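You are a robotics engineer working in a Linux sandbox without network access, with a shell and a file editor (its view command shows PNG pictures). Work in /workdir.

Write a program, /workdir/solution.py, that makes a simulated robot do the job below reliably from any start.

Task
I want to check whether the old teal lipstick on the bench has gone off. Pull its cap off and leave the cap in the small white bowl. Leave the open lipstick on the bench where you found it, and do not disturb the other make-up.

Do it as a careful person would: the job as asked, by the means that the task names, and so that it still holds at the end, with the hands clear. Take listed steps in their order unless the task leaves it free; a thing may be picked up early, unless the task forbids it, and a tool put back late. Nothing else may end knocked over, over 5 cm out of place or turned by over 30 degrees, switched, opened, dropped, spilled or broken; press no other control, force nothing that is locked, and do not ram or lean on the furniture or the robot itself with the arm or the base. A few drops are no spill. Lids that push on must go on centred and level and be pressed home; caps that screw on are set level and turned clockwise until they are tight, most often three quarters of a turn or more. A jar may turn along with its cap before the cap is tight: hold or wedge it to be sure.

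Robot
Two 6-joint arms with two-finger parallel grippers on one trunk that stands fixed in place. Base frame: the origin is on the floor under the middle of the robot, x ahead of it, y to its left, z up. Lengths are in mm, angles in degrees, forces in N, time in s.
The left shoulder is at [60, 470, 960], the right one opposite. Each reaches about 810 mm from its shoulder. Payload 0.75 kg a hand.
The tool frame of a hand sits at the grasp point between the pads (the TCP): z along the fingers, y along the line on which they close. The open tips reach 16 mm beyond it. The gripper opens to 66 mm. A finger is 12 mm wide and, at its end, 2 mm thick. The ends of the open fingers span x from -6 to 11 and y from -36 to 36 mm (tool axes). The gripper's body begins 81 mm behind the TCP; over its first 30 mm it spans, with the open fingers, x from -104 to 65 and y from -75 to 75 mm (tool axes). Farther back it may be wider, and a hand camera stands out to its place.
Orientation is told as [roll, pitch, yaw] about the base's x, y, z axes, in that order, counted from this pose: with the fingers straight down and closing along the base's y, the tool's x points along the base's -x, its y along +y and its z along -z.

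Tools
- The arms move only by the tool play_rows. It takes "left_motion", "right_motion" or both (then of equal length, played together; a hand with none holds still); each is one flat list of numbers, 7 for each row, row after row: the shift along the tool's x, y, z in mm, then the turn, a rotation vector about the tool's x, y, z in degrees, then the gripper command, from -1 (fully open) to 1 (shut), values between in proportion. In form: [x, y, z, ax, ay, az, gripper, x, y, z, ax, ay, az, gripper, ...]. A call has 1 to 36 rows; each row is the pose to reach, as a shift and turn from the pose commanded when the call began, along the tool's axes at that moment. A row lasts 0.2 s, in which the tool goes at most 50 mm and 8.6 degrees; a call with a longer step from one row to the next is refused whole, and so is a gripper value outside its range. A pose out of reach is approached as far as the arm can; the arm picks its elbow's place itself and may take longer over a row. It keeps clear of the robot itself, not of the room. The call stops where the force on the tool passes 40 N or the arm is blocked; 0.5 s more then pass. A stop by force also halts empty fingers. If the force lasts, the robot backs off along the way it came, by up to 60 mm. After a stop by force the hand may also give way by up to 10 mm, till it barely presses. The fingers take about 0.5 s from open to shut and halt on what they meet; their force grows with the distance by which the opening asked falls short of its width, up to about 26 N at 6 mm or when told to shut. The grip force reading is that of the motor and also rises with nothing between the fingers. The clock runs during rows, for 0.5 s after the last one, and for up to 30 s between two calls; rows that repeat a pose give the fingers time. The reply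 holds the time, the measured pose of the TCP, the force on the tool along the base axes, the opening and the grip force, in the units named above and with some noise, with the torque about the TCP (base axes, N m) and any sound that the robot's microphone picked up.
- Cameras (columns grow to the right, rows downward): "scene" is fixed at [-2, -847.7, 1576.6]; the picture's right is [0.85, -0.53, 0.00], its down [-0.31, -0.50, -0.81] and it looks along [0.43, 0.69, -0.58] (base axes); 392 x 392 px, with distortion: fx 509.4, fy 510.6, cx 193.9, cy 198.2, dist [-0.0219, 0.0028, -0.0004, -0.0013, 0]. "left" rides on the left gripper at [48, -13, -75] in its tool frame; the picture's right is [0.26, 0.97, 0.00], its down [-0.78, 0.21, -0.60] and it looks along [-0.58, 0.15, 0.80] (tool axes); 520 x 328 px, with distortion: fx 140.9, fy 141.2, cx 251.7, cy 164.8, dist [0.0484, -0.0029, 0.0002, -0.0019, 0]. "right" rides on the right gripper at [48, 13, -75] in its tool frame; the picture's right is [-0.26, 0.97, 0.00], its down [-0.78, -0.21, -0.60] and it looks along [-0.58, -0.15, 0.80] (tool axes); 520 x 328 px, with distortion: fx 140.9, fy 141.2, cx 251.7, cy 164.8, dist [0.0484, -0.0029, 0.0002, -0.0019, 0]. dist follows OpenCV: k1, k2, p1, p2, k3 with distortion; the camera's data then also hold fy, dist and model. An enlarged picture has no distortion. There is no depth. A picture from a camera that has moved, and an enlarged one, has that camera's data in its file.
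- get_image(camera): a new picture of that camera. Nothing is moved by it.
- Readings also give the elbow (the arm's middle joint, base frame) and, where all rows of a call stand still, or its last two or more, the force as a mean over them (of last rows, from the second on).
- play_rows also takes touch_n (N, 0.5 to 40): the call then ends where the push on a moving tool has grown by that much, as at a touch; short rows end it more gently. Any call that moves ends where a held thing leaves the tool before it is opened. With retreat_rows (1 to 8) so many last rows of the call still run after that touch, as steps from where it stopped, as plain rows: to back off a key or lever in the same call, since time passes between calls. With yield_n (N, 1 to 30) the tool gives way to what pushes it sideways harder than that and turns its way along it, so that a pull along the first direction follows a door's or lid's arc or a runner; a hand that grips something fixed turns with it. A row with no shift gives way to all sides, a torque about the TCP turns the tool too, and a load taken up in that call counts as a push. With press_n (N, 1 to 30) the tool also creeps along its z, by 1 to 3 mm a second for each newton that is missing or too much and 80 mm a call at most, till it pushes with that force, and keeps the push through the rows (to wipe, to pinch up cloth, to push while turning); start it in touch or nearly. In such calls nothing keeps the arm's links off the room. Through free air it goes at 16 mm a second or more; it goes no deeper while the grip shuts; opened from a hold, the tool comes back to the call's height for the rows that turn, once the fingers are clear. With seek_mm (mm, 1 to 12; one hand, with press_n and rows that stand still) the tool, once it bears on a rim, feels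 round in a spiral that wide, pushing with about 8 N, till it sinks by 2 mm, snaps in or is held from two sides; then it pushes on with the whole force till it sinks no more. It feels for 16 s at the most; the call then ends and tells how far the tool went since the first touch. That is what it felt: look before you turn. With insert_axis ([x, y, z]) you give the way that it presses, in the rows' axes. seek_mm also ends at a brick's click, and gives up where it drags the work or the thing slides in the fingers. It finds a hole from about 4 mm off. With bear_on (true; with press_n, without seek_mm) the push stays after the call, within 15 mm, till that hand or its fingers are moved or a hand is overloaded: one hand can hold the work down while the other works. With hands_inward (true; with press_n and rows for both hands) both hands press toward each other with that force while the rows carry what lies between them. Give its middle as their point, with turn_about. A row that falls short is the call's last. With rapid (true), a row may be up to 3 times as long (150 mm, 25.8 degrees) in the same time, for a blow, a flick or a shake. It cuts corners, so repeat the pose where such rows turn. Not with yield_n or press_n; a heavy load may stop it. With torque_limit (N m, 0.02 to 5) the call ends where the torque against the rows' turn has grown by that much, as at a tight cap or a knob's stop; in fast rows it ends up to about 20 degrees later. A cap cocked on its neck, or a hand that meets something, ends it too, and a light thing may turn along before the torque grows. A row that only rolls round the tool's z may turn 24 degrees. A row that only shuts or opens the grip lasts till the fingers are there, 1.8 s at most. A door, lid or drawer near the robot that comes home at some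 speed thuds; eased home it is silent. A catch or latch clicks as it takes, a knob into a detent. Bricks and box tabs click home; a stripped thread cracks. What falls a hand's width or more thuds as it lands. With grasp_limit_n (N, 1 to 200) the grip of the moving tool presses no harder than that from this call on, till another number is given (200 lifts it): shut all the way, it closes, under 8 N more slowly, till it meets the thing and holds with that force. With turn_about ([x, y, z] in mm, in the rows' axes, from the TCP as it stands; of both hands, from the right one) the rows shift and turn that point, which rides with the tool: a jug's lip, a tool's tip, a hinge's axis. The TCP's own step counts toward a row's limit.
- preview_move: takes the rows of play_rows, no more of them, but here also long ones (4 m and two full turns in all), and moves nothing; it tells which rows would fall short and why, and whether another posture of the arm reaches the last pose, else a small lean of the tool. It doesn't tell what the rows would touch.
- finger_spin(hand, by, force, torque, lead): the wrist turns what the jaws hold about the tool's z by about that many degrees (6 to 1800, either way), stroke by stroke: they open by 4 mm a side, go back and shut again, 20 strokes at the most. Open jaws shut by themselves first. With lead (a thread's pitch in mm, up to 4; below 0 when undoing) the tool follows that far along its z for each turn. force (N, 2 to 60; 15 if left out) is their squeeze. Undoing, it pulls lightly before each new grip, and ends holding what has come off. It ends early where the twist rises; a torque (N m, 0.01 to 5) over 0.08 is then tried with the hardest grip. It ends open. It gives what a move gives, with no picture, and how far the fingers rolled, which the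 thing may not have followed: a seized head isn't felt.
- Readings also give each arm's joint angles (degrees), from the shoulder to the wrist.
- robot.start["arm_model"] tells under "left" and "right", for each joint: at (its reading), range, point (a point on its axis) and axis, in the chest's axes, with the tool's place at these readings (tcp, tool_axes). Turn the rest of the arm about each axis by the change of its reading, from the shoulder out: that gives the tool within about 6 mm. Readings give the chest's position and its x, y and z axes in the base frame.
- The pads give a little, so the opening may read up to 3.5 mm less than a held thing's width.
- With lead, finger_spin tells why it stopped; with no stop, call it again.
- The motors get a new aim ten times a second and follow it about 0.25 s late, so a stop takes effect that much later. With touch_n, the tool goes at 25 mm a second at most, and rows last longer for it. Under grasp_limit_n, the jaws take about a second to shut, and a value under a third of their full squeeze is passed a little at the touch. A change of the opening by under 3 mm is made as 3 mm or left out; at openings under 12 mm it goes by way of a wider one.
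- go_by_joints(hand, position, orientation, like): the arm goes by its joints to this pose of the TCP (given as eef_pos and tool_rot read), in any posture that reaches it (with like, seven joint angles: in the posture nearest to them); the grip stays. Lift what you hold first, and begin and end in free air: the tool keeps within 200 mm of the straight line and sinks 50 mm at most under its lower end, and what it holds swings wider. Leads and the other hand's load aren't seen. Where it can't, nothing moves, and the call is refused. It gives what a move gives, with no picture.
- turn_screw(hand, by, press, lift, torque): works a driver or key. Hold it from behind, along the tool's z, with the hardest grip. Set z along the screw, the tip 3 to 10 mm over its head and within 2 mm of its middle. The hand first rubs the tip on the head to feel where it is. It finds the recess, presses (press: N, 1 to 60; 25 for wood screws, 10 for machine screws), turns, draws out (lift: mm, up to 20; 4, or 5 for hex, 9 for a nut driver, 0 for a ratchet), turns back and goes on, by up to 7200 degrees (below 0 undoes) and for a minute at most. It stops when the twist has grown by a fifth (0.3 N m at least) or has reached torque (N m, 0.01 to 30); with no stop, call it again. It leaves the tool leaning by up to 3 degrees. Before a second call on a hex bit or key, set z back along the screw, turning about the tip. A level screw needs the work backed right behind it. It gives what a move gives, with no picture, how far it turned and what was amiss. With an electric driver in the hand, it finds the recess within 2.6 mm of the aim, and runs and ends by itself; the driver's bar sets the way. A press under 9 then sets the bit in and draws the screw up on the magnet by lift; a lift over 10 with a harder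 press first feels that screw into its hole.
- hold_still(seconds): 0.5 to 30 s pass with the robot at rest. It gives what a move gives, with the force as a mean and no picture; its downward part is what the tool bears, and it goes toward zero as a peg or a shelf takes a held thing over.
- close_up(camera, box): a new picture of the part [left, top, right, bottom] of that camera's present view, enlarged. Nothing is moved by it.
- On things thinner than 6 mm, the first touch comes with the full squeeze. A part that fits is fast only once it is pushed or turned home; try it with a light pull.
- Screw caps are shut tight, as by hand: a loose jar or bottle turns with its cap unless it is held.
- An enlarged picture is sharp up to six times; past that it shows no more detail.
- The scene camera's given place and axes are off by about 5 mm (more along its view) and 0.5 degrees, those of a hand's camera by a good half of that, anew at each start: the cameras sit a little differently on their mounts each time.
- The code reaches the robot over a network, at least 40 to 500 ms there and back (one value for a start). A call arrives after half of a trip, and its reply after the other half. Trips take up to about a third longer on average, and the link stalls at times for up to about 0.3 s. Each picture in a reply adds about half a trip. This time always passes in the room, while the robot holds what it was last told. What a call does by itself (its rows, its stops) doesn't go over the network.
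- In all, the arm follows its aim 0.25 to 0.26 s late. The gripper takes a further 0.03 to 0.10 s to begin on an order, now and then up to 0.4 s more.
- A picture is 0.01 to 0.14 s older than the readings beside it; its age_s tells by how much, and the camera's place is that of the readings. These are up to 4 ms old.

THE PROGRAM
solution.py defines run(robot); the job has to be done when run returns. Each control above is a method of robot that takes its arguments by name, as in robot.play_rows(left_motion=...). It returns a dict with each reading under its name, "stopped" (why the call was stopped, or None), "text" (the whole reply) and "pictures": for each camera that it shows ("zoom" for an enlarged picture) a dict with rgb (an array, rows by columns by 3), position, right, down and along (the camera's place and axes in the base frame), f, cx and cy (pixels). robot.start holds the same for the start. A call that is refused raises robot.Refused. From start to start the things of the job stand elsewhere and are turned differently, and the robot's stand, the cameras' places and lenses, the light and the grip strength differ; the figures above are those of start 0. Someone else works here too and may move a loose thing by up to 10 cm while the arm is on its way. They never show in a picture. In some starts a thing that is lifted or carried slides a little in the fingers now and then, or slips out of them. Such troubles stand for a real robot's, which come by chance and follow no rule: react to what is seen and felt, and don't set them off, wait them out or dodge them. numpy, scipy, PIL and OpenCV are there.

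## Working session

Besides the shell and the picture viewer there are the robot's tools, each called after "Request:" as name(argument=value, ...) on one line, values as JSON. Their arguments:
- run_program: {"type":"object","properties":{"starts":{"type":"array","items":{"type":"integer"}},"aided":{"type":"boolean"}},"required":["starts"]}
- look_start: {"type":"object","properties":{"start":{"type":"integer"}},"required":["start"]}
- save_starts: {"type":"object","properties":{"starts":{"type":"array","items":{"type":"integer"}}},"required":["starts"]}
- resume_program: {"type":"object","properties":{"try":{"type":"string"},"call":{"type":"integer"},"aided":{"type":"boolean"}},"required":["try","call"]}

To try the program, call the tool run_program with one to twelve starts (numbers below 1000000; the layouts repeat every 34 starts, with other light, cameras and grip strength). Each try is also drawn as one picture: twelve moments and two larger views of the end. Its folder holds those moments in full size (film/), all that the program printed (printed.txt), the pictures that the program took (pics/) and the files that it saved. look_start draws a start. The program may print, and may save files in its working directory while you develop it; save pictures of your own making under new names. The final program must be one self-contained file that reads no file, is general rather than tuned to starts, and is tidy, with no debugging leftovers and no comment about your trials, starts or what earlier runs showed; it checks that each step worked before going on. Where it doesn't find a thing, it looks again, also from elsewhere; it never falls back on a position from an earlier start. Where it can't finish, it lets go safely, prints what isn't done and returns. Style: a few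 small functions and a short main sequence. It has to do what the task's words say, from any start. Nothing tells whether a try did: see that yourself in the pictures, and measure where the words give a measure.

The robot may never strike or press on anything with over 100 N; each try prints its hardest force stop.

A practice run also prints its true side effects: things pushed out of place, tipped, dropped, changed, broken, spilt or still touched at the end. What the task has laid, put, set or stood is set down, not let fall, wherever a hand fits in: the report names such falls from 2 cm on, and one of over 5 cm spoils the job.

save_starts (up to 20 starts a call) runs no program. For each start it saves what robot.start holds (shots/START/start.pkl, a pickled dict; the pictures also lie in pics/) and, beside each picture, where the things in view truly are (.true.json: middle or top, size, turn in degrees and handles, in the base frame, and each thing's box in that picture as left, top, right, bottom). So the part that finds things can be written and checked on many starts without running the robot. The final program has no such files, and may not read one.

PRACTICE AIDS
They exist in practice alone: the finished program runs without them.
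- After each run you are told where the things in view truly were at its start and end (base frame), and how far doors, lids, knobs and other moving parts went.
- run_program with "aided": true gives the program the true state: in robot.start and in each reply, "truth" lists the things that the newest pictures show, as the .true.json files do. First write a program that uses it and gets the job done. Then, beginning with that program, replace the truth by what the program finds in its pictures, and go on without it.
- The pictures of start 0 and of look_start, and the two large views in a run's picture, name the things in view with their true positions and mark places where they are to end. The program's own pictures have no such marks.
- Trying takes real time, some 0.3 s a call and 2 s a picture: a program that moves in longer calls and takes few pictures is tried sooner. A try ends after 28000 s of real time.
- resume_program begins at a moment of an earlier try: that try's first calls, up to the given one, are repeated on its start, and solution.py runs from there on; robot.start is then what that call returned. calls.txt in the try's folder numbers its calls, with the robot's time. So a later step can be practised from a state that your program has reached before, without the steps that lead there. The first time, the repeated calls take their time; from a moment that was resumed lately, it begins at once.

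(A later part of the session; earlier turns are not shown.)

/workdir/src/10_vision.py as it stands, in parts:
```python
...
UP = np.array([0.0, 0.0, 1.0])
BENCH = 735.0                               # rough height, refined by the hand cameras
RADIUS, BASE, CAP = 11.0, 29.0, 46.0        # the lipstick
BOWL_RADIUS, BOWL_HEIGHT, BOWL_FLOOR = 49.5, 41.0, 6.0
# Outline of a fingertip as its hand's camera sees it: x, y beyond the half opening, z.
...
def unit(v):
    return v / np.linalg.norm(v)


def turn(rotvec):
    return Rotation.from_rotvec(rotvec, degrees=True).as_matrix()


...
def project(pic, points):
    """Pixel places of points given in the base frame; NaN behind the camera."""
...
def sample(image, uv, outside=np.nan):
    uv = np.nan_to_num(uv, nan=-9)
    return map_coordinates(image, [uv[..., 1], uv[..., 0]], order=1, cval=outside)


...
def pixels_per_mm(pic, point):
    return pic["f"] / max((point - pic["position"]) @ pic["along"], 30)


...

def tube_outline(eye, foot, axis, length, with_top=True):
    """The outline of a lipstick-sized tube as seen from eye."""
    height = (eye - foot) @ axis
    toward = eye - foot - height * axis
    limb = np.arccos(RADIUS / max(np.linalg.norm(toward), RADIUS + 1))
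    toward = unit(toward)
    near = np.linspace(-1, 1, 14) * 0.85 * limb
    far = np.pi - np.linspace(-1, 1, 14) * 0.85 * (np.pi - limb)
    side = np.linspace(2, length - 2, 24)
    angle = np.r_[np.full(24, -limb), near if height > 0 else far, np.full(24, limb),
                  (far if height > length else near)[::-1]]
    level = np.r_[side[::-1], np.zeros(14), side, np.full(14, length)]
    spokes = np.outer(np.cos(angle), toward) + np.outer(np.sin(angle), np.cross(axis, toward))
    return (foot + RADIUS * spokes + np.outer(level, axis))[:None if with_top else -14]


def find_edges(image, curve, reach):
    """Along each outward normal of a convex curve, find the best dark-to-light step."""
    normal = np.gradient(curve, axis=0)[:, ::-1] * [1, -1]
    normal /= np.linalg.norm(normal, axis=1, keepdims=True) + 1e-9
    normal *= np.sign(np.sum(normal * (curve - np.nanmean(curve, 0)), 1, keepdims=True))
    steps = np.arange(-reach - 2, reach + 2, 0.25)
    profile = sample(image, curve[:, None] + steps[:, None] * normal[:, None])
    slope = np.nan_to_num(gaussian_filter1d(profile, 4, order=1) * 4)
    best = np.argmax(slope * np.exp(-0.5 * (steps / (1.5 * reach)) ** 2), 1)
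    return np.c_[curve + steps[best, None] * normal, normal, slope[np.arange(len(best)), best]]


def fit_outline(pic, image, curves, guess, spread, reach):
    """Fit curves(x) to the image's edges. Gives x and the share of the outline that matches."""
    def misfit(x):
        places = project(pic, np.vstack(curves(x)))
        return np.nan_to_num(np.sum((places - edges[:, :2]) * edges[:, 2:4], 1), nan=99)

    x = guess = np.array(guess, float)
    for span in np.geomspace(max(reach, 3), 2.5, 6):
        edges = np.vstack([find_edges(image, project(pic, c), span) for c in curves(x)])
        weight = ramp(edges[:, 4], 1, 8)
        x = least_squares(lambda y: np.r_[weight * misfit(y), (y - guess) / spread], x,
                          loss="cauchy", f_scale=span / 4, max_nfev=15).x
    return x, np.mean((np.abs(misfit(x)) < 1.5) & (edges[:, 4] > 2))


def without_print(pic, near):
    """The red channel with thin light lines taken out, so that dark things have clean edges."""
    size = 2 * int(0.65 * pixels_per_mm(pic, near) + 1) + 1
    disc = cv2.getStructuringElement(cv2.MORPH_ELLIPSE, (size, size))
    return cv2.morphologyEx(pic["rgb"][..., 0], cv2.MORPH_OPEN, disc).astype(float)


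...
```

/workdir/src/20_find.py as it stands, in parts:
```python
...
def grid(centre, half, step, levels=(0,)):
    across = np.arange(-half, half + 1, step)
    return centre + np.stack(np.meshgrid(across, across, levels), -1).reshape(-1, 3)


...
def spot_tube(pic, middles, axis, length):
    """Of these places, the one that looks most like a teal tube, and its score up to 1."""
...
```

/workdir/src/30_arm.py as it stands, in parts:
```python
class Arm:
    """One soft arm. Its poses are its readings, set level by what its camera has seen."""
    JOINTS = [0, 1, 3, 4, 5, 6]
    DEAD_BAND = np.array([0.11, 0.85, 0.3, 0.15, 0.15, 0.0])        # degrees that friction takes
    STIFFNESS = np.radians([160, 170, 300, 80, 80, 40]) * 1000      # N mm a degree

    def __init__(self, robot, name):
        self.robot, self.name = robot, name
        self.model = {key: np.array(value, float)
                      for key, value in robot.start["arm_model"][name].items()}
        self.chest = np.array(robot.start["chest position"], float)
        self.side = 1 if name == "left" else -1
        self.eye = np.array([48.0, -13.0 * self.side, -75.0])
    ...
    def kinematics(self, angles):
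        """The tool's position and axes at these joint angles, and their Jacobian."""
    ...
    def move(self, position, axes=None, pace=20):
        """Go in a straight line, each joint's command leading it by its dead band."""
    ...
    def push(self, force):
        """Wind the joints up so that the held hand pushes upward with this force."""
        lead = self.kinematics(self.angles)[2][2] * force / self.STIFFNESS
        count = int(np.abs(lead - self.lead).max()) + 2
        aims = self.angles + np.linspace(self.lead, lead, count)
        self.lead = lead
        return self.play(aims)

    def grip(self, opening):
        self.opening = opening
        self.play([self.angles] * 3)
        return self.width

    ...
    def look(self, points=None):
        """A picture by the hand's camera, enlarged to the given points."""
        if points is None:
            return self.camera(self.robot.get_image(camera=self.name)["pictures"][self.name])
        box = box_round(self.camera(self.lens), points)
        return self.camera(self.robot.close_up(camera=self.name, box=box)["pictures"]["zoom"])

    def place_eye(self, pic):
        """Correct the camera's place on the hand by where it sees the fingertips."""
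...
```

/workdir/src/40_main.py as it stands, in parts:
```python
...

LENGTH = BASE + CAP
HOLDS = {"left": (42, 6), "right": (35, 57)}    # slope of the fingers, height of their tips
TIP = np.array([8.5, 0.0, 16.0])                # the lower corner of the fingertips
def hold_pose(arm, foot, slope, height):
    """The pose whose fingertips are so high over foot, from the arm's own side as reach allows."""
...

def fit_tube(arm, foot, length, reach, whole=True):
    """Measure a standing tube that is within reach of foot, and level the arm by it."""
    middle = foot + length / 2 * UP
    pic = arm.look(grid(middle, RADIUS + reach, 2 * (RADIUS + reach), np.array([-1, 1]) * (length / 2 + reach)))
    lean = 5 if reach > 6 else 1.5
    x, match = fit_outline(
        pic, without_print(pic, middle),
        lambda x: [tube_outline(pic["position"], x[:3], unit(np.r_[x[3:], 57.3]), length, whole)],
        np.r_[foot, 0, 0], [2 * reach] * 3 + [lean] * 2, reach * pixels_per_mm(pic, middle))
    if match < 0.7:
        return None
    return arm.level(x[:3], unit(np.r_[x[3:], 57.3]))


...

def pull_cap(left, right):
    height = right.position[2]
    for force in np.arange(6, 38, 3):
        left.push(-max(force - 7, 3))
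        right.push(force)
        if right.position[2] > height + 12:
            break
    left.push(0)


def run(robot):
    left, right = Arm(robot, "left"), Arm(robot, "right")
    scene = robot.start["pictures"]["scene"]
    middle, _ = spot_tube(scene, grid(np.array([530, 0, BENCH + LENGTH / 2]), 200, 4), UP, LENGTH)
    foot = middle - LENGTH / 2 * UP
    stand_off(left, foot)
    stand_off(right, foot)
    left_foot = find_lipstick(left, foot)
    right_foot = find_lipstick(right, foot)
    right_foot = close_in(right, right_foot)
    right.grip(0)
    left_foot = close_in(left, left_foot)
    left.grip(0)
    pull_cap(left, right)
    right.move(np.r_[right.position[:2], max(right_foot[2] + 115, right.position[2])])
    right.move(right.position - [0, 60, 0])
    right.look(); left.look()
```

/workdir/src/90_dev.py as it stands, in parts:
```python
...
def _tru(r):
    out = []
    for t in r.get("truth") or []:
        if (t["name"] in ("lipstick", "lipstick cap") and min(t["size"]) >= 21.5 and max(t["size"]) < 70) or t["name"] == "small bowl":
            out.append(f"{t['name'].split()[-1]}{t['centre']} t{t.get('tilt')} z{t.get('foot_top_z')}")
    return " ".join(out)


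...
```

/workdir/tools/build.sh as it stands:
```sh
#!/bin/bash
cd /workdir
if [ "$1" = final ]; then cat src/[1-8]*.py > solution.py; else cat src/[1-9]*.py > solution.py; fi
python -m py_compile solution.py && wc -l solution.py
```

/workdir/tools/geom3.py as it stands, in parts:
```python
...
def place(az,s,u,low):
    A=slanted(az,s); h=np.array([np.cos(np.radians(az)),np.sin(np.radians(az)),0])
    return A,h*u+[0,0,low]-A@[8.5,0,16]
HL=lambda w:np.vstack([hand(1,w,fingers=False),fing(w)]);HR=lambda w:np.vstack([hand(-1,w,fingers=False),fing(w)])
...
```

View /workdir/view/a.png

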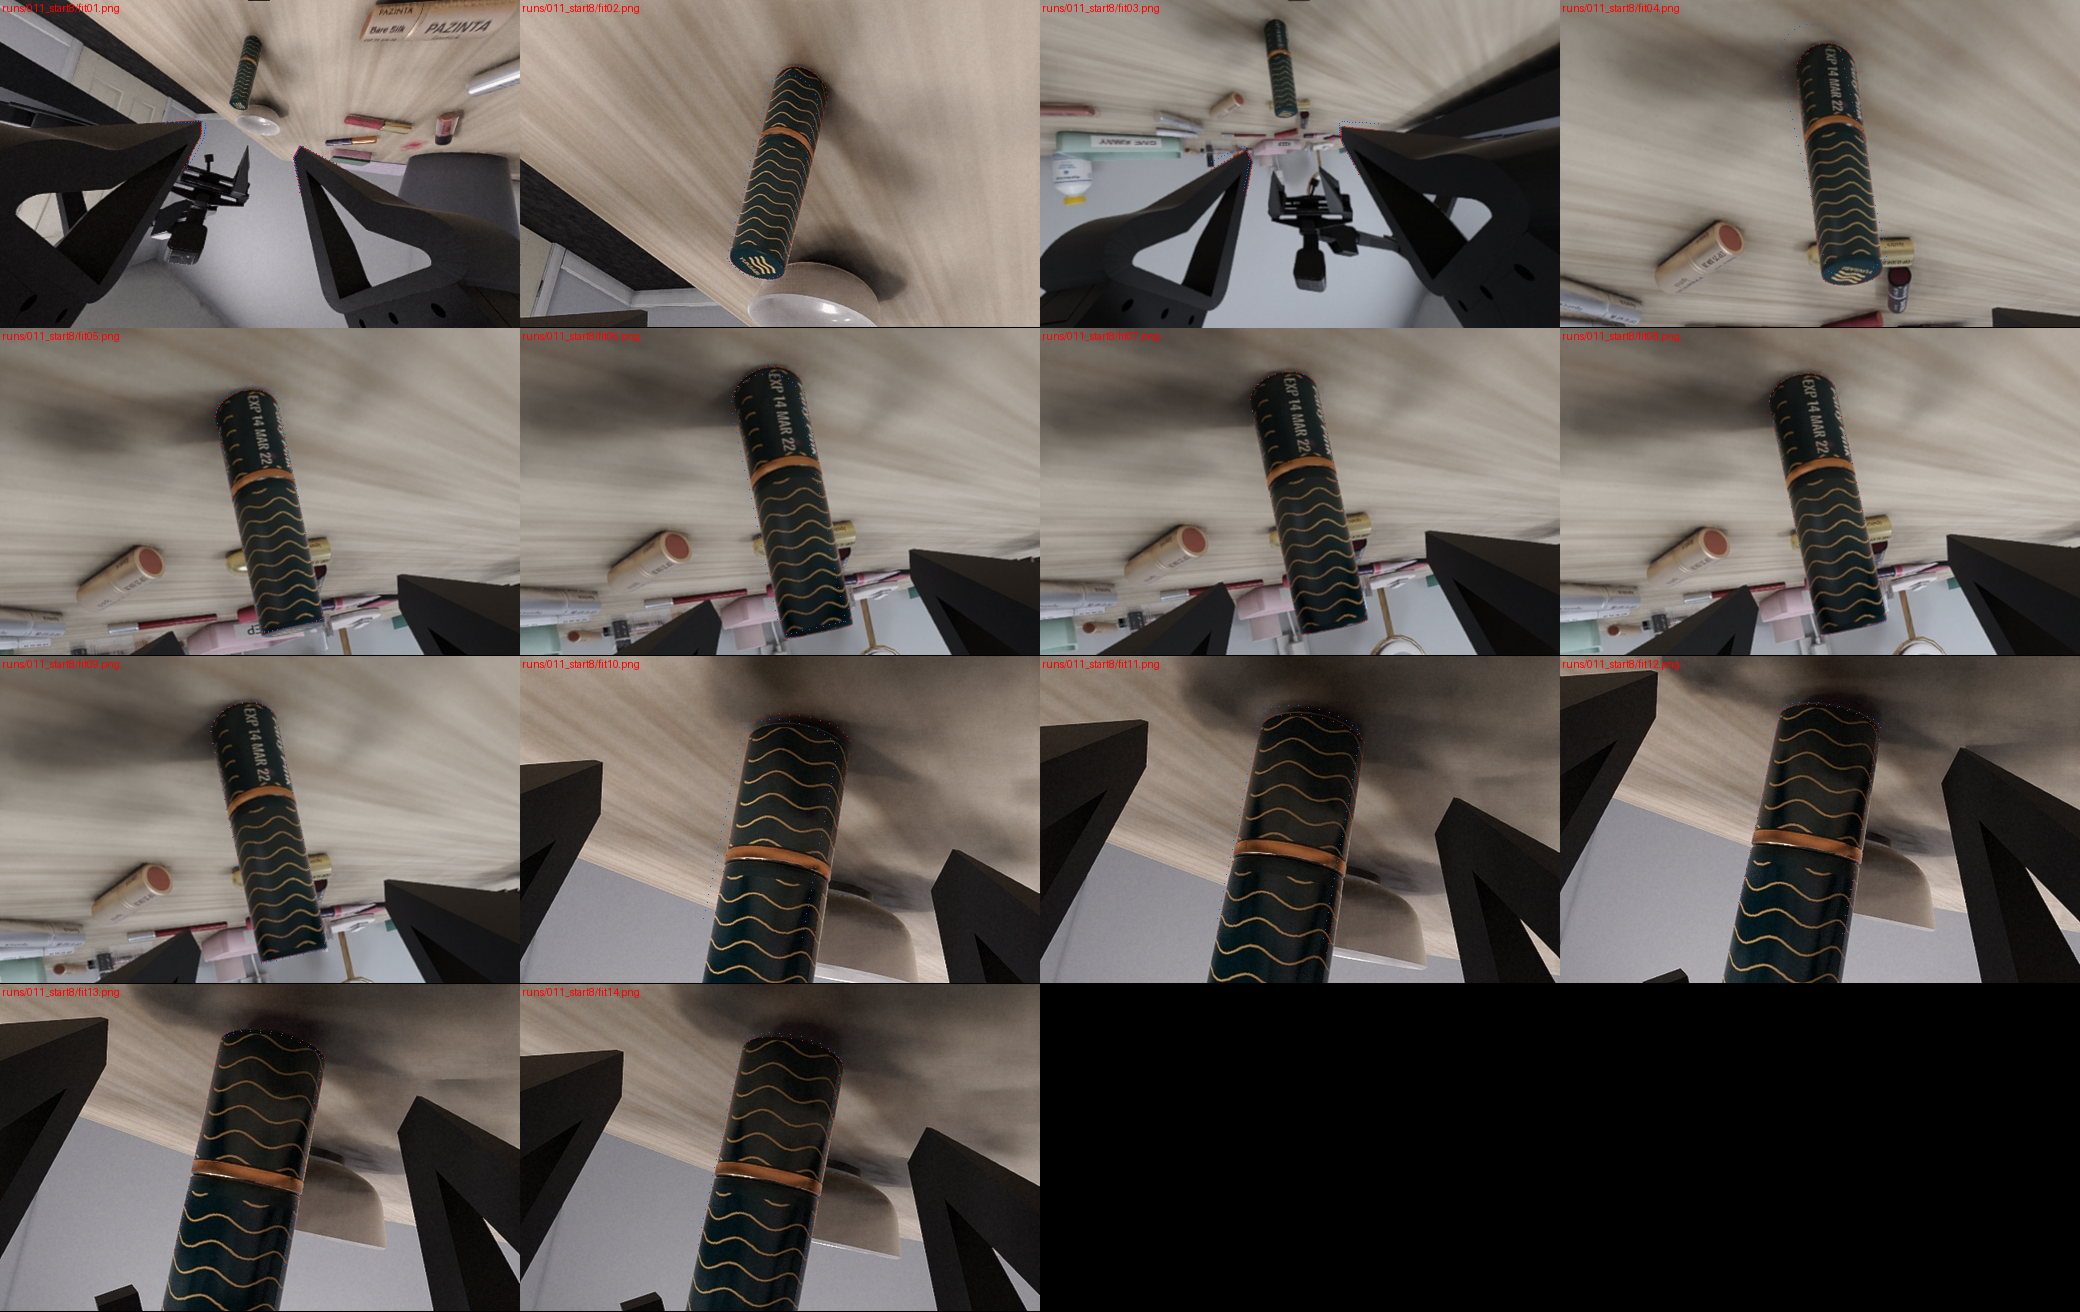

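```bash
cd /workdir; cat > tools/ringfit.py <<'E'
import sys,pickle,time; sys.path.insert(0,'tools')
exec(open('src/10_vision.py').read()+open('src/20_find.py').read())
np.set_printoptions(precision=1,suppress=True,linewidth=160)
log=pickle.load(open('runs/011_start8/log.pkl','rb'))
G={4:[528.4,-6,726.6,-1.1,-3.5],6:[534.4,-4.9,748.6,5,-3.3],8:[545.6,-10.9,746.7,0,0],10:[543,-13.9,748.1,0,0],12:[543.4,-13.5,748.1,0,0],14:[543.4,-13.1,748.1,0,0]}
tiles=[]
for e in log:
    if e['n'] not in G: continue
    c=e['pic'];g=np.array(G[e['n']],float);im=without_print(c,g[:3])
    x,q=fit_outline(c,im,lambda x:[tube_outline(c['position'],x[:3],unit(np.r_[x[3:],57.3]),75)],g,[9,9,9,5,5],4)
    a=unit(np.r_[x[3:],57.3]);t=c['position']-x[:3];t=unit(t-a*(t@a));s=np.cross(a,t)
    hs=np.arange(-5,80,.125);an=np.radians(np.arange(-90,91,1))
    P=x[:3]+hs[:,None,None]*a+11*(np.cos(an)[:,None]*t+np.sin(an)[:,None]*s)
    uv=project(c,P);v=np.dstack([sample(c['rgb'][...,k].astype(float),uv,0) for k in range(3)])
    pr=sample(im,uv,0)[:,50:130].mean(1);d=np.gradient(pr);m=(hs>20)&(hs<35)
    print(e['n'],x,q,hs[m][d[m].argmax()],hs[m][d[m].argmin()],pr[m].max(),pr[m].min())
    tiles+= [v,np.dstack([sample(im,uv,0)]*3)]
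cv2.imwrite('view/a.png',np.hstack(tiles[:10])[::-1,:,::-1])
E
python tools/ringfit.py
```

```text
4 [528.4  -6.  726.6  -1.1  -3.6] 0.9473684210526315 25.0 27.5 133.36941648206556 23.863020385294647
6 [534.4  -4.9 748.6   4.9  -3.4] 0.9342105263157895 25.125 27.875 118.80172271458746 18.45711587658611
8 [545.6 -10.8 746.7  -0.3  -0.2] 0.8289473684210527 25.875 28.75 121.24169892358415 17.740223467515513
10 [543.  -13.9 748.1   0.3   0.5] 0.8947368421052632 25.0 27.625 115.92691822009536 15.937233293644885
12 [543.4 -13.5 748.1   0.1   0.4] 0.9473684210526315 24.875 27.5 110.56436640090185 15.665415088854479
14 [543.4 -13.1 748.    0.1   0.1] 0.9210526315789473 24.875 27.5 115.8528160490633 18.172690652991243[ WARN:0@1.155] global loadsave.cpp:1063 imwrite_ Unsupported depth image for selected encoder is fallbacked to CV_8U.
```

View /workdir/view/a.png

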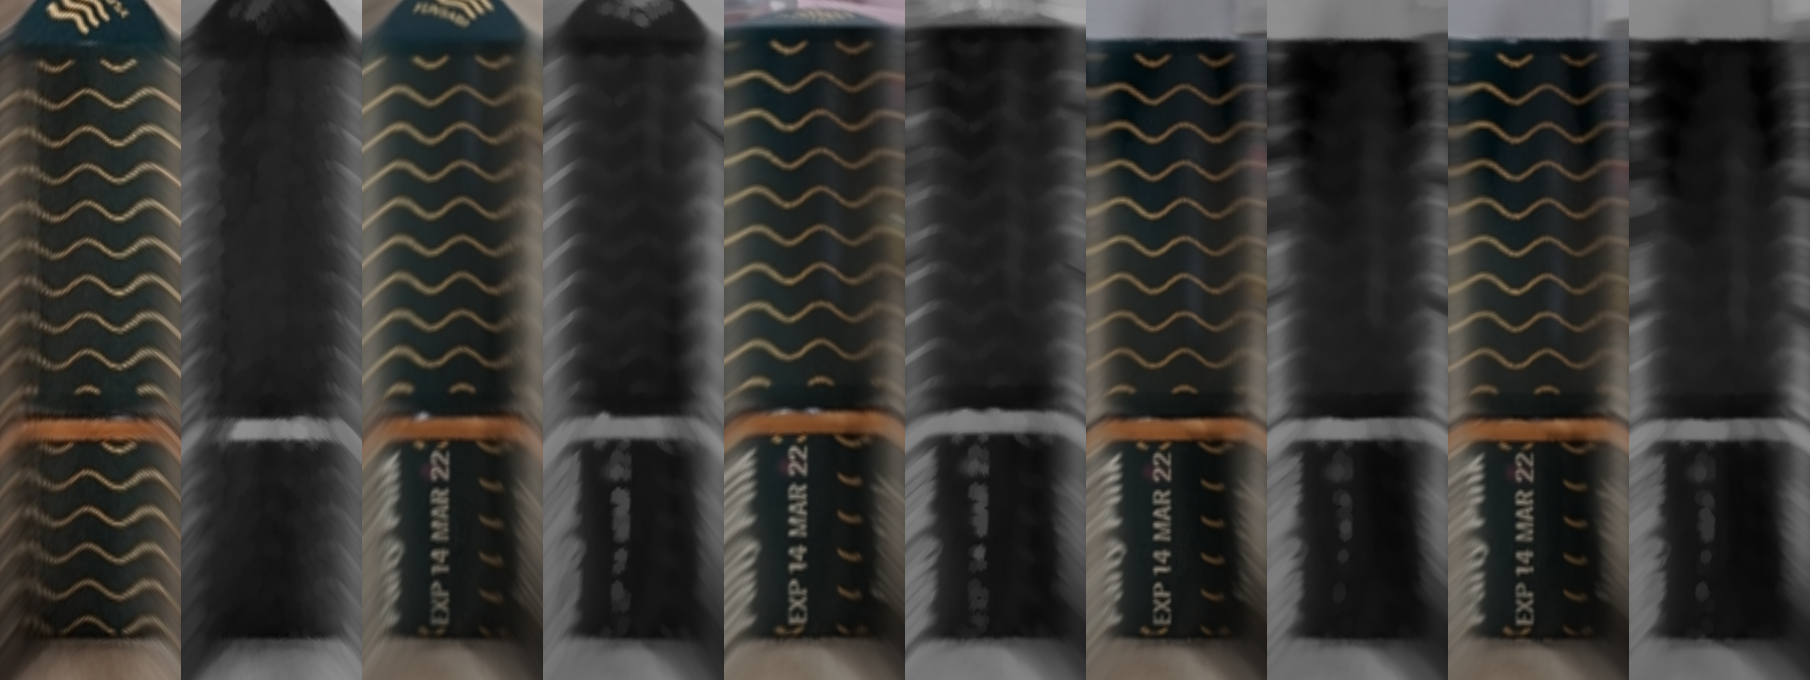

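```bash
cd /workdir; python - <<'E'
s=open('src/10_vision.py').read()
i=s.index("def tube_outline"); j=s.index("def find_edges")
s=s[:i]+'''def tube_outline(eye, foot, axis, length, seam=False):
    """The outline of a lipstick-sized tube from eye; its last 14 points are the top or seam."""
    height = (eye - foot) @ axis
    toward = eye - foot - height * axis
    limb = np.arccos(RADIUS / max(np.linalg.norm(toward), RADIUS + 1))
    toward = unit(toward)
    near = np.linspace(-1, 1, 14) * 0.8 * limb
    far = np.pi - np.linspace(-1, 1, 14) * 0.85 * (np.pi - limb)
    side = np.linspace(2, length - 2, 16)
    angle = np.r_[np.full(16, -limb), near if height > 0 else -far, np.full(16, limb),
                  far[::-1] if height > length and not seam else near[::-1]]
    level = np.r_[side[::-1], np.zeros(14), side, np.full(14, length)]
    spokes = np.outer(np.cos(angle), toward) + np.outer(np.sin(angle), np.cross(axis, toward))
    return foot + RADIUS * spokes + np.outer(level, axis)


def lipstick_outlines(eye, foot, axis, height):
    """The outlines of the teal parts below and above the orange band, up to that height."""
    upper = tube_outline(eye, foot + BAND[1] * axis, axis, height - BAND[1])
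    return [tube_outline(eye, foot, axis, BAND[0], seam=True),
            upper if height == LENGTH else upper[:-14]]


'''+s[j:]
s=s.replace('''RADIUS, BASE, CAP = 11.0, 29.0, 46.0        # the lipstick
''','''RADIUS, LENGTH, CAP = 11.0, 75.0, 46.0      # the lipstick, and its cap's length
BAND = (25.0, 27.6)                         # heights of the orange band's edges
''')
s=s.replace('''        x = least_squares(lambda y: np.r_[weight * misfit(y), (y - guess) / spread], x,
                          loss="cauchy", f_scale=span / 4, max_nfev=15).x
''','''        x = least_squares(lambda y: np.r_[weight * np.arctan(3 * misfit(y) / span) * span / 3,
                                          (y - guess) / spread], x, max_nfev=15).x
''')
open('src/10_vision.py','w').write(s)
s=open('src/30_arm.py').read()
s=s.replace("STIFFNESS = np.radians([160, 170, 300, 80, 80, 40]) * 1000      # N mm a degree","STIFFNESS = np.array([160, 170, 300, 80, 80, 40]) * 1000.0      # N mm a radian")
s=s.replace("lead = self.kinematics(self.angles)[2][2] * force / self.STIFFNESS","levers = np.degrees(self.kinematics(self.angles)[2][2])\n        lead = np.degrees(levers * force / self.STIFFNESS)")
open('src/30_arm.py','w').write(s)
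s=open('src/40_main.py').read()
s=s.replace("LENGTH = BASE + CAP\n","")
i=s.index("def fit_tube"); j=s.index("def pull_cap")
s=s[:i]+'''def measure_lipstick(arm, foot, reach, height=LENGTH):
    """Measure the standing lipstick, within reach of foot, and level the arm by it."""
    def axis(x):
        return turn(x[3] * ahead + x[4] * np.cross(UP, ahead)) @ UP

    ahead = unit(arm.axes[:, 2] * [1, 1, 0])
    pic = arm.look(grid(foot, RADIUS + reach, 2 * (RADIUS + reach), (-reach, height + reach)))
    middle = foot + height / 2 * UP
    x, match = fit_outline(
        pic, without_print(pic, middle),
        lambda x: lipstick_outlines(pic["position"], x[:3], axis(x), height), np.r_[foot, 0, 0],
        [reach] * 3 + [3, 3 if reach > 6 else 0.3 if height == LENGTH else 0.05],
        reach * pixels_per_mm(pic, middle))
    return arm.level(x[:3], axis(x)) if match > 0.65 else None


def find_lipstick(arm, near):
    pic = arm.place_eye(arm.look())
    middle, score = spot_tube(pic, grid(near + LENGTH / 2 * UP, 130, 3, (-10, 0, 10)), UP, LENGTH)
    if score < 0.35:
        return None
    return measure_lipstick(arm, middle - LENGTH / 2 * UP, 10)


def close_in(arm, foot):
    """Bring the open fingers round the lipstick, looking after each step."""
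    for back in (30, 12, 0, 0, 0):
        position, axes = hold_pose(arm, foot, *HOLDS[arm.name])
        error = axes.T @ (position - arm.position)
        if abs(error[1]) < 1.2 and np.linalg.norm(error) < 2.5:
            break
        arm.move(position - back * axes[:, 2], axes)
        foot = measure_lipstick(arm, foot, 6 if back > 20 else 4, LENGTH if arm.name == "right" else 45)
        if foot is None:
            return None
    return foot


'''+s[j:]
s=s.replace('''    right.grip(0)
''','''    right.grip(0)
    right.push(-2)
''')
s=s.replace('''    right.move(np.r_[''','''    if right.position[2] < right_foot[2] + 85:
        right.push(0)
        return
    right.move(np.r_[''')
open('src/40_main.py','w').write(s)
E
tools/build.sh; sed -i 's/    return " ".join(out)/    return " ".join(out).replace(".0", "")/' src/90_dev.py; tools/build.sh
```

```text
499 solution.py
499 solution.py
```

Request:
run_program(starts=[8], aided=true)

```text
start 8: the program ran to its end; ended at 39 s after 35 calls; force stops 0; side effects: drawer old is still touched; drawer old/cap is still touched; picture: runs/012_start8/film.png
truly, at the start (base frame, mm): lipstick middle [530.0, -7.0, 749.0], turned -45.0 degrees; small bowl middle [588.0, -141.0, 756.0], turned 47.0 degrees; lipstick middle [523.0, 184.0, 745.0], turned -7.0 degrees; lipstick middle [523.0, 129.0, 744.0], turned -111.0 degrees; lipstick cap middle [530.0, -7.0, 787.0], turned -45.0 degrees; lipstick cap middle [527.0, 221.0, 745.0], turned -7.0 degrees; lipstick cap middle [558.0, 115.0, 744.0], turned -111.0 degrees; lipstick middle [568.0, 289.0, 745.0], turned -78.0 degrees; left bench drawer middle [334.0, 217.0, 631.0], slid to 0.0 (shut 0.0, open 320.0); lip cream tube middle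 [481.0, 399.0, 745.0], turned -123.0 degrees; lip cream tube cap middle [525.0, 370.0, 745.0], turned -123.0 degrees; lipstick middle [624.0, 69.0, 745.0], turned -64.0 degrees; lipstick cap middle [605.0, 296.0, 745.0], turned -78.0 degrees; lipstick cap middle [658.0, 86.0, 745.0], turned -64.0 degrees
truly, at the end (base frame, mm): lipstick middle [533.0, -6.0, 750.0], turned -45.0 degrees; small bowl middle [588.0, -141.0, 756.0], turned 47.0 degrees; lipstick cap middle [533.0, -6.0, 799.0], turned -45.0 degrees; party pink lipstick sleeve middle [533.0, -6.0, 785.0], turned to 0.0 degrees (shut 0.0, open 300.0); lipstick middle [624.0, 69.0, 745.0], turned -64.0 degrees; lipstick middle [523.0, 129.0, 744.0], turned -111.0 degrees; lipstick cap middle [658.0, 86.0, 745.0], turned -64.0 degrees; lipstick middle [523.0, 184.0, 745.0], turned -7.0 degrees; lip gloss middle [757.0, -45.0, 743.0], turned -72.0 degrees; lipstick cap middle [751.0, 85.0, 745.0], turned -173.0 degrees; lipstick middle [747.0, 122.0, 745.0], turned -173.0 degrees; lip gloss cap middle [779.0, -38.0, 743.0], turned -72.0 degrees; lip gloss middle [837.0, 10.0, 743.0], turned -115.0 degrees; lip liner cap middle [740.0, 220.0, 741.0], turned -131.0 degrees; lip liner middle [700.0, 254.0, 740.0], turned -131.0 degrees; lipstick cap middle [605.0, 296.0, 745.0], turned -78.0 degrees
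truly, parts that move: left bench drawer slides from 0 (shut) to 320 (open) mm: 0 at the start, 0 to 0 on the way, 0 at the end; party pink lipstick sleeve turns from 0 (shut) to 300 (open) degrees: 0 at the start, 0 to 0 on the way, 0 at the end
 t=26.4 move<_m<close_in L p=[524.2, 15.5, 772.9] r=[2.1, -44.8, -86.6] F=[-15.9, 12.5, 6.7] w=66.0 g=0.1  
    err [ 1.   1.3 -1.6] [ 0.1 -0.1 -0.1] tilt [-3.2  1.1  0. ]
[21] look<_l<measure_lipstick<close_in close_up left lipstick[530, -8, 749] t1 z[735, 764] bowl[588, -141, 756] t0 z[735, 776] cap[530, -8, 787] t1 z[764, 810]
    fit10 [526.5  -9.3 733.6   0.6  -0. ] d=[ 0.8  4.9  2.2  0.6 -0. ] match 0.84
[22] t=28.1 move<_m<close_in L p=[524.3, 6.7, 764.8] r=[2.8, -44.7, -87.3] F=[-16.8, 13.6, 7.6] w=66.0 g=0.0  
    err [-0.5  0.9  0.2] [ 0.2  0.  -0.3] tilt [-3.3  1.8  0. ]
[23] look<_l<measure_lipstick<close_in close_up left lipstick[530, -8, 749] t1 z[735, 764] bowl[588, -141, 756] t0 z[735, 776] cap[530, -8, 787] t1 z[764, 810]
    fit11 [526.1  -9.1 733.6  -0.   -0. ] d=[ 0.   0.2  0.  -0.  -0. ] match 0.86
[24] t=29.8 move<_m<close_in L p=[526.1, -3.1, 757.1] r=[3.0, -44.9, -87.0] F=[-16.7, 13.9, 7.9] w=66.0 g=0.0  
    err [ 0.5 -0.1  0.5] [-0.  -0.1  0.2] tilt [-3.3  1.7  0. ]
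[25] look<_l<measure_lipstick<close_in close_up left lipstick[530, -8, 749] t1 z[735, 764] bowl[588, -141, 756] t0 z[735, 776] cap[530, -8, 787] t1 z[764, 810]
    fit12 [525.9  -8.8 733.4  -0.1  -0. ] d=[-0.2  0.4 -0.2 -0.1 -0. ] match 0.89
[26] t=31.8 grip L p=[526.4, -4.6, 756.9] r=[3.0, -45.0, -86.9] F=[-9.3, 9.1, 6.7] w=20.9 g=32.9  
[27] t=32.8 push<_p<pull_cap L p=[526.4, -4.6, 756.9] r=[2.8, -45.0, -86.7] F=[-12.5, 7.9, 4.6] w=20.9 g=33.2  
    push -3
[28] t=34.0 push<_p<pull_cap R p=[542.6, -22.9, 817.0] r=[9.6, -56.6, 77.2] F=[8.0, 4.5, -10.0] w=21.4 g=33.0  
    push 6
[29] _p<pull_cap get_image left lipstick[531, -8, 750] t1 z[735, 764] bowl[588, -141, 756] t0 z[735, 776] cap[530, -8, 787] t1 z[764, 810]
[30] t=35.4 push<_p<pull_cap L p=[526.4, -4.8, 757.4] r=[2.7, -45.1, -86.6] F=[-6.4, 4.5, 5.9] w=20.9 g=33.4  
    push -3
[31] t=36.4 push<_p<pull_cap R p=[545.0, -20.6, 828.9] r=[9.0, -57.8, 77.5] F=[22.8, 11.3, -10.3] w=21.4 g=33.8  ['heard: pop']
    push 9
[32] _p<pull_cap get_image left lipstick[533, -6, 749] t1 z[735, 764] bowl[588, -141, 756] t0 z[735, 776] cap[533, -5, 799] t1 z[776, 823]
[33] t=37.6 push<_p<pull_cap L p=[529.2, -1.9, 757.1] r=[3.0, -44.9, -86.7] F=[-6.9, 7.0, 1.8] w=20.9 g=32.8  
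    push 0
[34] t=38.9 push<_p R p=[544.9, -21.2, 828.7] r=[8.6, -57.6, 77.9] F=[5.0, 1.8, -0.4] w=21.4 g=32.9  
    push 0
[35] _p get_image left lipstick[533, -6, 750] t1 z[735, 764] bowl[588, -141, 756] t0 z[735, 776] cap[533, -6, 799] t1 z[775, 822]
```

```bash
cd /workdir; cut -c1-200 runs/012_start8/printed.txt | head -48; ls runs/012_start8/pics | tail -8; python - <<'E'
import cv2,glob,numpy as np
fs=sorted(glob.glob('/workdir/runs/012_start8/pics/*_left.png'))[-3:]
cv2.imwrite('/workdir/view/a.png',np.hstack([cv2.resize(cv2.imread(f)[40:280,160:340],None,fx=3.3,fy=3.3,interpolation=cv2.INTER_CUBIC)[::-1,::-1] for f in fs]))
E
```

```text
START lipstick[530, -7, 749] t0 z[735, 763] bowl[588, -141, 756] t0 z[735, 776] cap[530, -7, 787] t0 z[764, 810]
[1] t=5.7 move<_m<stand_off L p=[536.0, 68.9, 872.1] r=[-0.9, -47.8, -84.3] F=[-19.5, 8.3, 2.6] w=66.0 g=0.1  
    err [-0.9 -1.1 -2.9] [0.1 0.6 0. ] tilt [0. 0. 0.]
[2] t=11.6 move<_m<stand_off R p=[534.3, -52.8, 870.0] r=[1.5, -54.9, 83.8] F=[-17.6, -7.6, 3.8] w=66.0 g=0.1  
    err [-2.   0.5 -5. ] [-0.   0.9  0. ] tilt [0. 0. 0.]
[3] look<_l<find_lipstick get_image left lipstick[530, -7, 749] t0 z[735, 763] bowl[588, -141, 756] t0 z[735, 776] cap[530, -7, 787] t0 z[764, 810]
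    fit1 [ 0.9 -1.7 -2.5] d=[ 0.9 -1.7 -2.5] match 0.95
[4] look<_l<measure_lipstick<find_lipstick close_up left lipstick[530, -7, 749] t0 z[735, 763] bowl[588, -141, 756] t0 z[735, 776] cap[530, -7, 787] t0 z[764, 810]
    fit2 [528.5  -6.1 726.8   1.4   3.1] d=[2.5 6.9 1.8 1.4 3.1] match 0.96
[5] look<_l<find_lipstick get_image right lipstick[530, -7, 749] t0 z[735, 763] bowl[588, -141, 756] t0 z[735, 776] cap[530, -7, 787] t0 z[764, 810]
    fit3 [-3.2  0.8 -1.4] d=[-3.2  0.8 -1.4] match 1.00
[6] look<_l<measure_lipstick<find_lipstick close_up right lipstick[530, -7, 749] t0 z[735, 763] bowl[588, -141, 756] t0 z[735, 776] cap[530, -7, 787] t0 z[764, 810]
    fit4 [534.3  -4.9 748.5   5.2  -2.5] d=[-3.7  5.1  3.5  5.2 -2.5] match 0.88
[7] t=14.1 move<_m<close_in R p=[542.9, -44.1, 836.9] r=[9.5, -57.2, 76.8] F=[-18.3, -8.9, 4.5] w=66.0 g=0.1  
    err [ 0.7 -0.3 -0.1] [ 0.1 -0.1 -0.3] tilt [-2.9 -5.   0. ]
[8] look<_l<measure_lipstick<close_in close_up right lipstick[530, -7, 749] t0 z[735, 763] bowl[588, -141, 756] t0 z[735, 776] cap[530, -7, 787] t0 z[764, 810]
    fit5 [545.5 -11.5 748.3  -0.2   0.3] d=[ 0.4 -0.4  1.6 -0.2  0.3] match 0.74
[9] t=15.9 move<_m<close_in R p=[543.2, -29.6, 828.6] r=[8.8, -57.0, 78.1] F=[-17.3, -11.7, 5.7] w=66.0 g=0.0  
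    err [-0.4 -0.6  0.1] [ 0.1 -0.2  0.4] tilt [-2.6 -4.8 -0. ]
[10] look<_l<measure_lipstick<close_in close_up right lipstick[530, -7, 749] t0 z[735, 763] bowl[588, -141, 756] t0 z[735, 776] cap[530, -7, 787] t0 z[764, 810]
    fit6 [543.8 -11.7 747.5   0.2   0.2] d=[-1.3 -0.7 -0.9  0.2  0.2] match 0.84
[11] t=17.6 move<_m<close_in R p=[543.6, -19.2, 821.0] r=[9.5, -56.7, 77.2] F=[-17.9, -12.5, 5.5] w=66.0 g=0.0  
    err [0.1 0.4 0.2] [ 0.1 -0.   0.1] tilt [-2.4 -5.  -0. ]
[12] look<_l<measure_lipstick<close_in close_up right lipstick[530, -7, 749] t0 z[735, 763] bowl[588, -141, 756] t0 z[735, 776] cap[530, -7, 787] t0 z[764, 810]
    fit7 [542.8 -12.8 748.2   0.   -0.1] d=[-1.4 -1.4  0.5  0.  -0.1] match 0.89
[13] t=19.4 move<_m<close_in R p=[541.9, -20.8, 817.1] r=[10.8, -56.0, 75.8] F=[19.7, 11.3, -7.1] w=66.0 g=0.1  
    err [-0.2  0.4 -4.2] [-0.5  0.8 -0.3] tilt [-2.5 -5.1 -0. ]
[14] look<_l<measure_lipstick<close_in close_up right lipstick[530, -7, 749] t0 z[735, 763] bowl[588, -141, 756] t0 z[735, 776] cap[530, -7, 787] t0 z[764, 810]
    fit8 [543.1 -13.1 748.2   0.   -0.2] d=[ 0.2 -0.1  0.   0.  -0.2] match 0.90
[15] t=21.1 move<_m<close_in R p=[542.3, -21.6, 816.9] r=[9.9, -56.8, 76.8] F=[20.7, 13.6, -8.8] w=66.0 g=0.0  
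    err [-0.1 -0.1 -4.4] [-0.   0.1 -0. ] tilt [-2.7 -5.1 -0. ]
[16] look<_l<measure_lipstick<close_in close_up right lipstick[530, -7, 749] t0 z[735, 763] bowl[588, -141, 756] t0 z[735, 776] cap[530, -7, 787] t0 z[764, 810]
    fit9 [543.9 -13.2 748.4  -0.1  -0. ] d=[ 0.8  0.1  0.3 -0.1 -0. ] match 0.89
[17] t=22.9 grip R p=[542.2, -21.7, 817.2] r=[10.0, -56.9, 76.8] F=[9.6, 6.9, -2.5] w=21.4 g=32.6  
[18] t=24.2 push<_p R p=[542.0, -22.1, 816.8] r=[9.7, -56.7, 77.1] F=[4.9, 2.2, 0.7] w=21.4 g=33.0  
    push -2
[19] _p get_image left lipstick[530, -8, 749] t1 z[735, 764] bowl[588, -141, 756] t0 z[735, 776] cap[530, -8, 787] t1 z[764, 810]
[20] t=26.4 move<_m<close_in L p=[524.2, 15.5, 772.9] r=[2.1, -44.8, -86.6] F=[-15.9, 12.5, 6.7] w=66.0 g=0.1  
    err [ 1.   1.3 -1.6] [ 0.1 -0.1 -0.1] tilt [-3.2  1.1  0. ]
[21] look<_l<measure_lipstick<close_in close_up left lipstick[530, -8, 749] t1 z[735, 764] bowl[588, -141, 756] t0 z[735, 776] cap[530, -8, 787] t1 z[764, 810]
    fit10 [526.5  -9.3 733.6   0.6  -0. ] d=[ 0.8  4.9  2.2  0.6 -0. ] match 0.84
[22] t=28.1 move<_m<close_in L p=[524.3, 6.7, 764.8] r=[2.8, -44.7, -87.3] F=[-16.8, 13.6, 7.6] w=66.0 g=0.0  
    err [-0.5  0.9  0.2] [ 0.2  0.  -0.3] tilt [-3.3  1.8  0. ]
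[23] look<_l<measure_lipstick<close_in close_up left lipstick[530, -8, 749] t1 z[735, 764] bowl[588, -141, 756] t0 z[735, 776] cap[530, -8, 787] t1 z[764, 810]
    fit11 [526.1  -9.1 733.6  -0.   -0. ] d=[ 0.   0.2  0.  -0.  -0. ] match 0.86
[24] t=29.8 move<_m<close_in L p=[526.1, -3.1, 757.1] r=[3.0, -44.9, -87.0] F=[-16.7, 13.9, 7.9] w=66.0 g=0.0  
    err [ 0.5 -0.1  0.5] [-0.  -0.1  0.2] tilt [-3.3  1.7  0. ]
[25] look<_l<measure_lipstick<close_in close_up left lipstick[530, -8, 749] t1 z[735, 764] bowl[588, -141, 756] t0 z[735, 776] cap[530, -8, 787] t1 z[764, 810]
030_zoom.json
030_zoom.png
035_left.json
035_left.png
038_left.json
038_left.png
041_left.json
041_left.png
```

View /workdir/view/a.png

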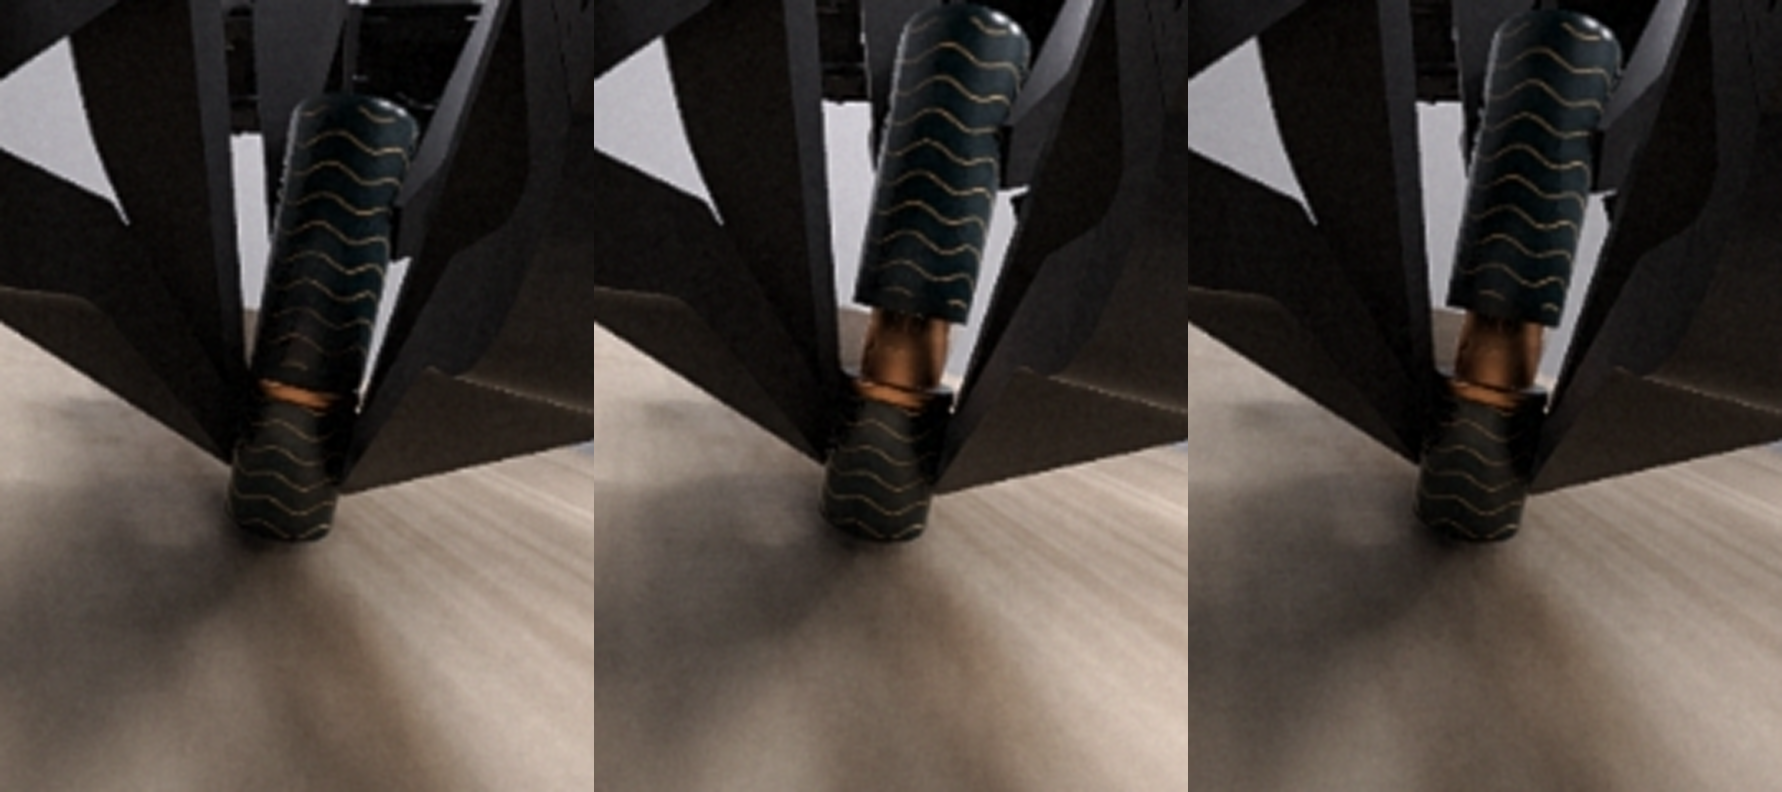

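```bash
cd /workdir; cat > tools/geom4.py <<'E'
from geom3 import *
L20,R20=HL(20),HR(20)
for sl,sr in((45,35),(42,35),(42,30),(40,32)):
  for sep in(170,160,150,140):
    A,pl=place(-sep/2,sl,0,6);B,pr=place(sep/2,sr,0,57)
    T=cKDTree(R20@B.T+pr);o=[]
    for z in(0,45,58,70):
        d,i=T.query(L20@A.T+pl-[0,0,z]);k=d.argmin();o.append(round(d[k]))
        if z==58: w=(L20[k].round(),R20[i[k]].round())
    print(sl,sr,sep,o,w)
E
python tools/geom4.py
python - <<'E'
import json,numpy as np
for s in range(34):
    T={}
    for c in('scene','left','right'):
        for t in json.load(open(f'/workdir/shots/{s}/pics/000_{c}.true.json'))['things']: T[(t['name'],tuple(t['centre']))]=t
    T=list(T.values());L=[t for t in T if t['name']=='lipstick' and t.get('tilt')==0][0]['centre'];B=[t for t in T if t['name']=='small bowl'][0]['centre']
    O=[t for t in T if 'foot_top_z' in t and t.get('tilt')!=0]
    n=lambda P:sorted((round(np.hypot(t['centre'][0]-P[0],t['centre'][1]-P[1])),t['name'],t['foot_top_z'][1]-735) for t in O)[0]
    print(s,n([L[0]-22,L[1]+105]),n(B),n([B[0]-20,B[1]-105]),max(t['foot_top_z'][1]-735 for t in O))
E
```

```text
45 35 170 [8, 21, 14, 7] (array([-102.,  -22.,  -95.]), array([-16.,  21., -20.]))
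45 35 160 [7, 18, 11, 4] (array([-102.,  -22.,  -95.]), array([-16.,  21., -20.]))
45 35 150 [6, 15, 8, 2] (array([-102.,  -22.,  -95.]), array([-17.,  19., -22.]))
45 35 140 [5, 12, 5, 1] (array([-102.,  -22.,  -95.]), array([-18.,  16., -25.]))
42 35 170 [11, 28, 20, 14] (array([-102.,  -22.,  -95.]), array([-14.,  24., -15.]))
42 35 160 [10, 24, 17, 10] (array([-102.,  -22.,  -95.]), array([-15.,  23., -17.]))
42 35 150 [9, 21, 14, 7] (array([-102.,  -22.,  -95.]), array([-16.,  24., -20.]))
42 35 140 [8, 17, 10, 4] (array([-102.,  -22.,  -95.]), array([-17.,  22., -22.]))
42 30 170 [12, 32, 23, 16] (array([-102.,  -22.,  -95.]), array([-13.,  23., -12.]))
42 30 160 [10, 28, 20, 13] (array([-102.,  -22.,  -95.]), array([-14.,  24., -15.]))
42 30 150 [9, 25, 17, 10] (array([-102.,  -22.,  -95.]), array([-15.,  23., -17.]))
42 30 140 [8, 22, 14, 7] (array([-102.,  -22.,  -95.]), array([-16.,  21., -20.]))
40 32 170 [13, 34, 26, 19] (array([-102.,  -22.,  -95.]), array([-12.,  25., -10.]))
40 32 160 [12, 31, 23, 16] (array([-102.,  -22.,  -95.]), array([-13.,  26., -12.]))
40 32 150 [10, 27, 19, 12] (array([-102.,  -22.,  -95.]), array([-14.,  27., -15.]))
40 32 140 [9, 23, 16, 9] (array([-102.,  -22.,  -95.]), array([-15.,  26., -17.]))
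0 (34, 'lipstick', 18.0) (297, 'lipstick', 20.0) (404, 'lipstick', 20.0) 20.0
1 (113, 'lipstick', 18.0) (271, 'lipstick', 20.0) (335, 'lipstick', 20.0) 20.0
2 (34, 'lipstick', 18.0) (296, 'lipstick cap', 18.0) (401, 'lipstick cap', 18.0) 20.0
3 (34, 'lipstick', 18.0) (286, 'lipstick', 20.0) (393, 'lipstick', 20.0) 20.0
4 (34, 'lipstick', 18.0) (253, 'lipstick', 20.0) (354, 'lipstick', 20.0) 20.0
5 (34, 'lipstick', 18.0) (237, 'lipstick', 20.0) (343, 'lipstick', 20.0) 20.0
6 (34, 'lipstick', 18.0) (283, 'lipstick', 20.0) (389, 'lipstick', 20.0) 20.0
7 (34, 'lipstick', 18.0) (171, 'lipstick', 20.0) (278, 'lipstick', 20.0) 20.0
8 (34, 'lipstick', 18.0) (213, 'lipstick', 20.0) (320, 'lipstick', 20.0) 20.0
9 (33, 'lipstick', 18.0) (264, 'lipstick', 20.0) (367, 'lipstick', 20.0) 20.0Traceback (most recent call last):
  File "<stdin>", line 9, in <module>
  File "<stdin>", line 8, in <lambda>
IndexError: list index out of range
```

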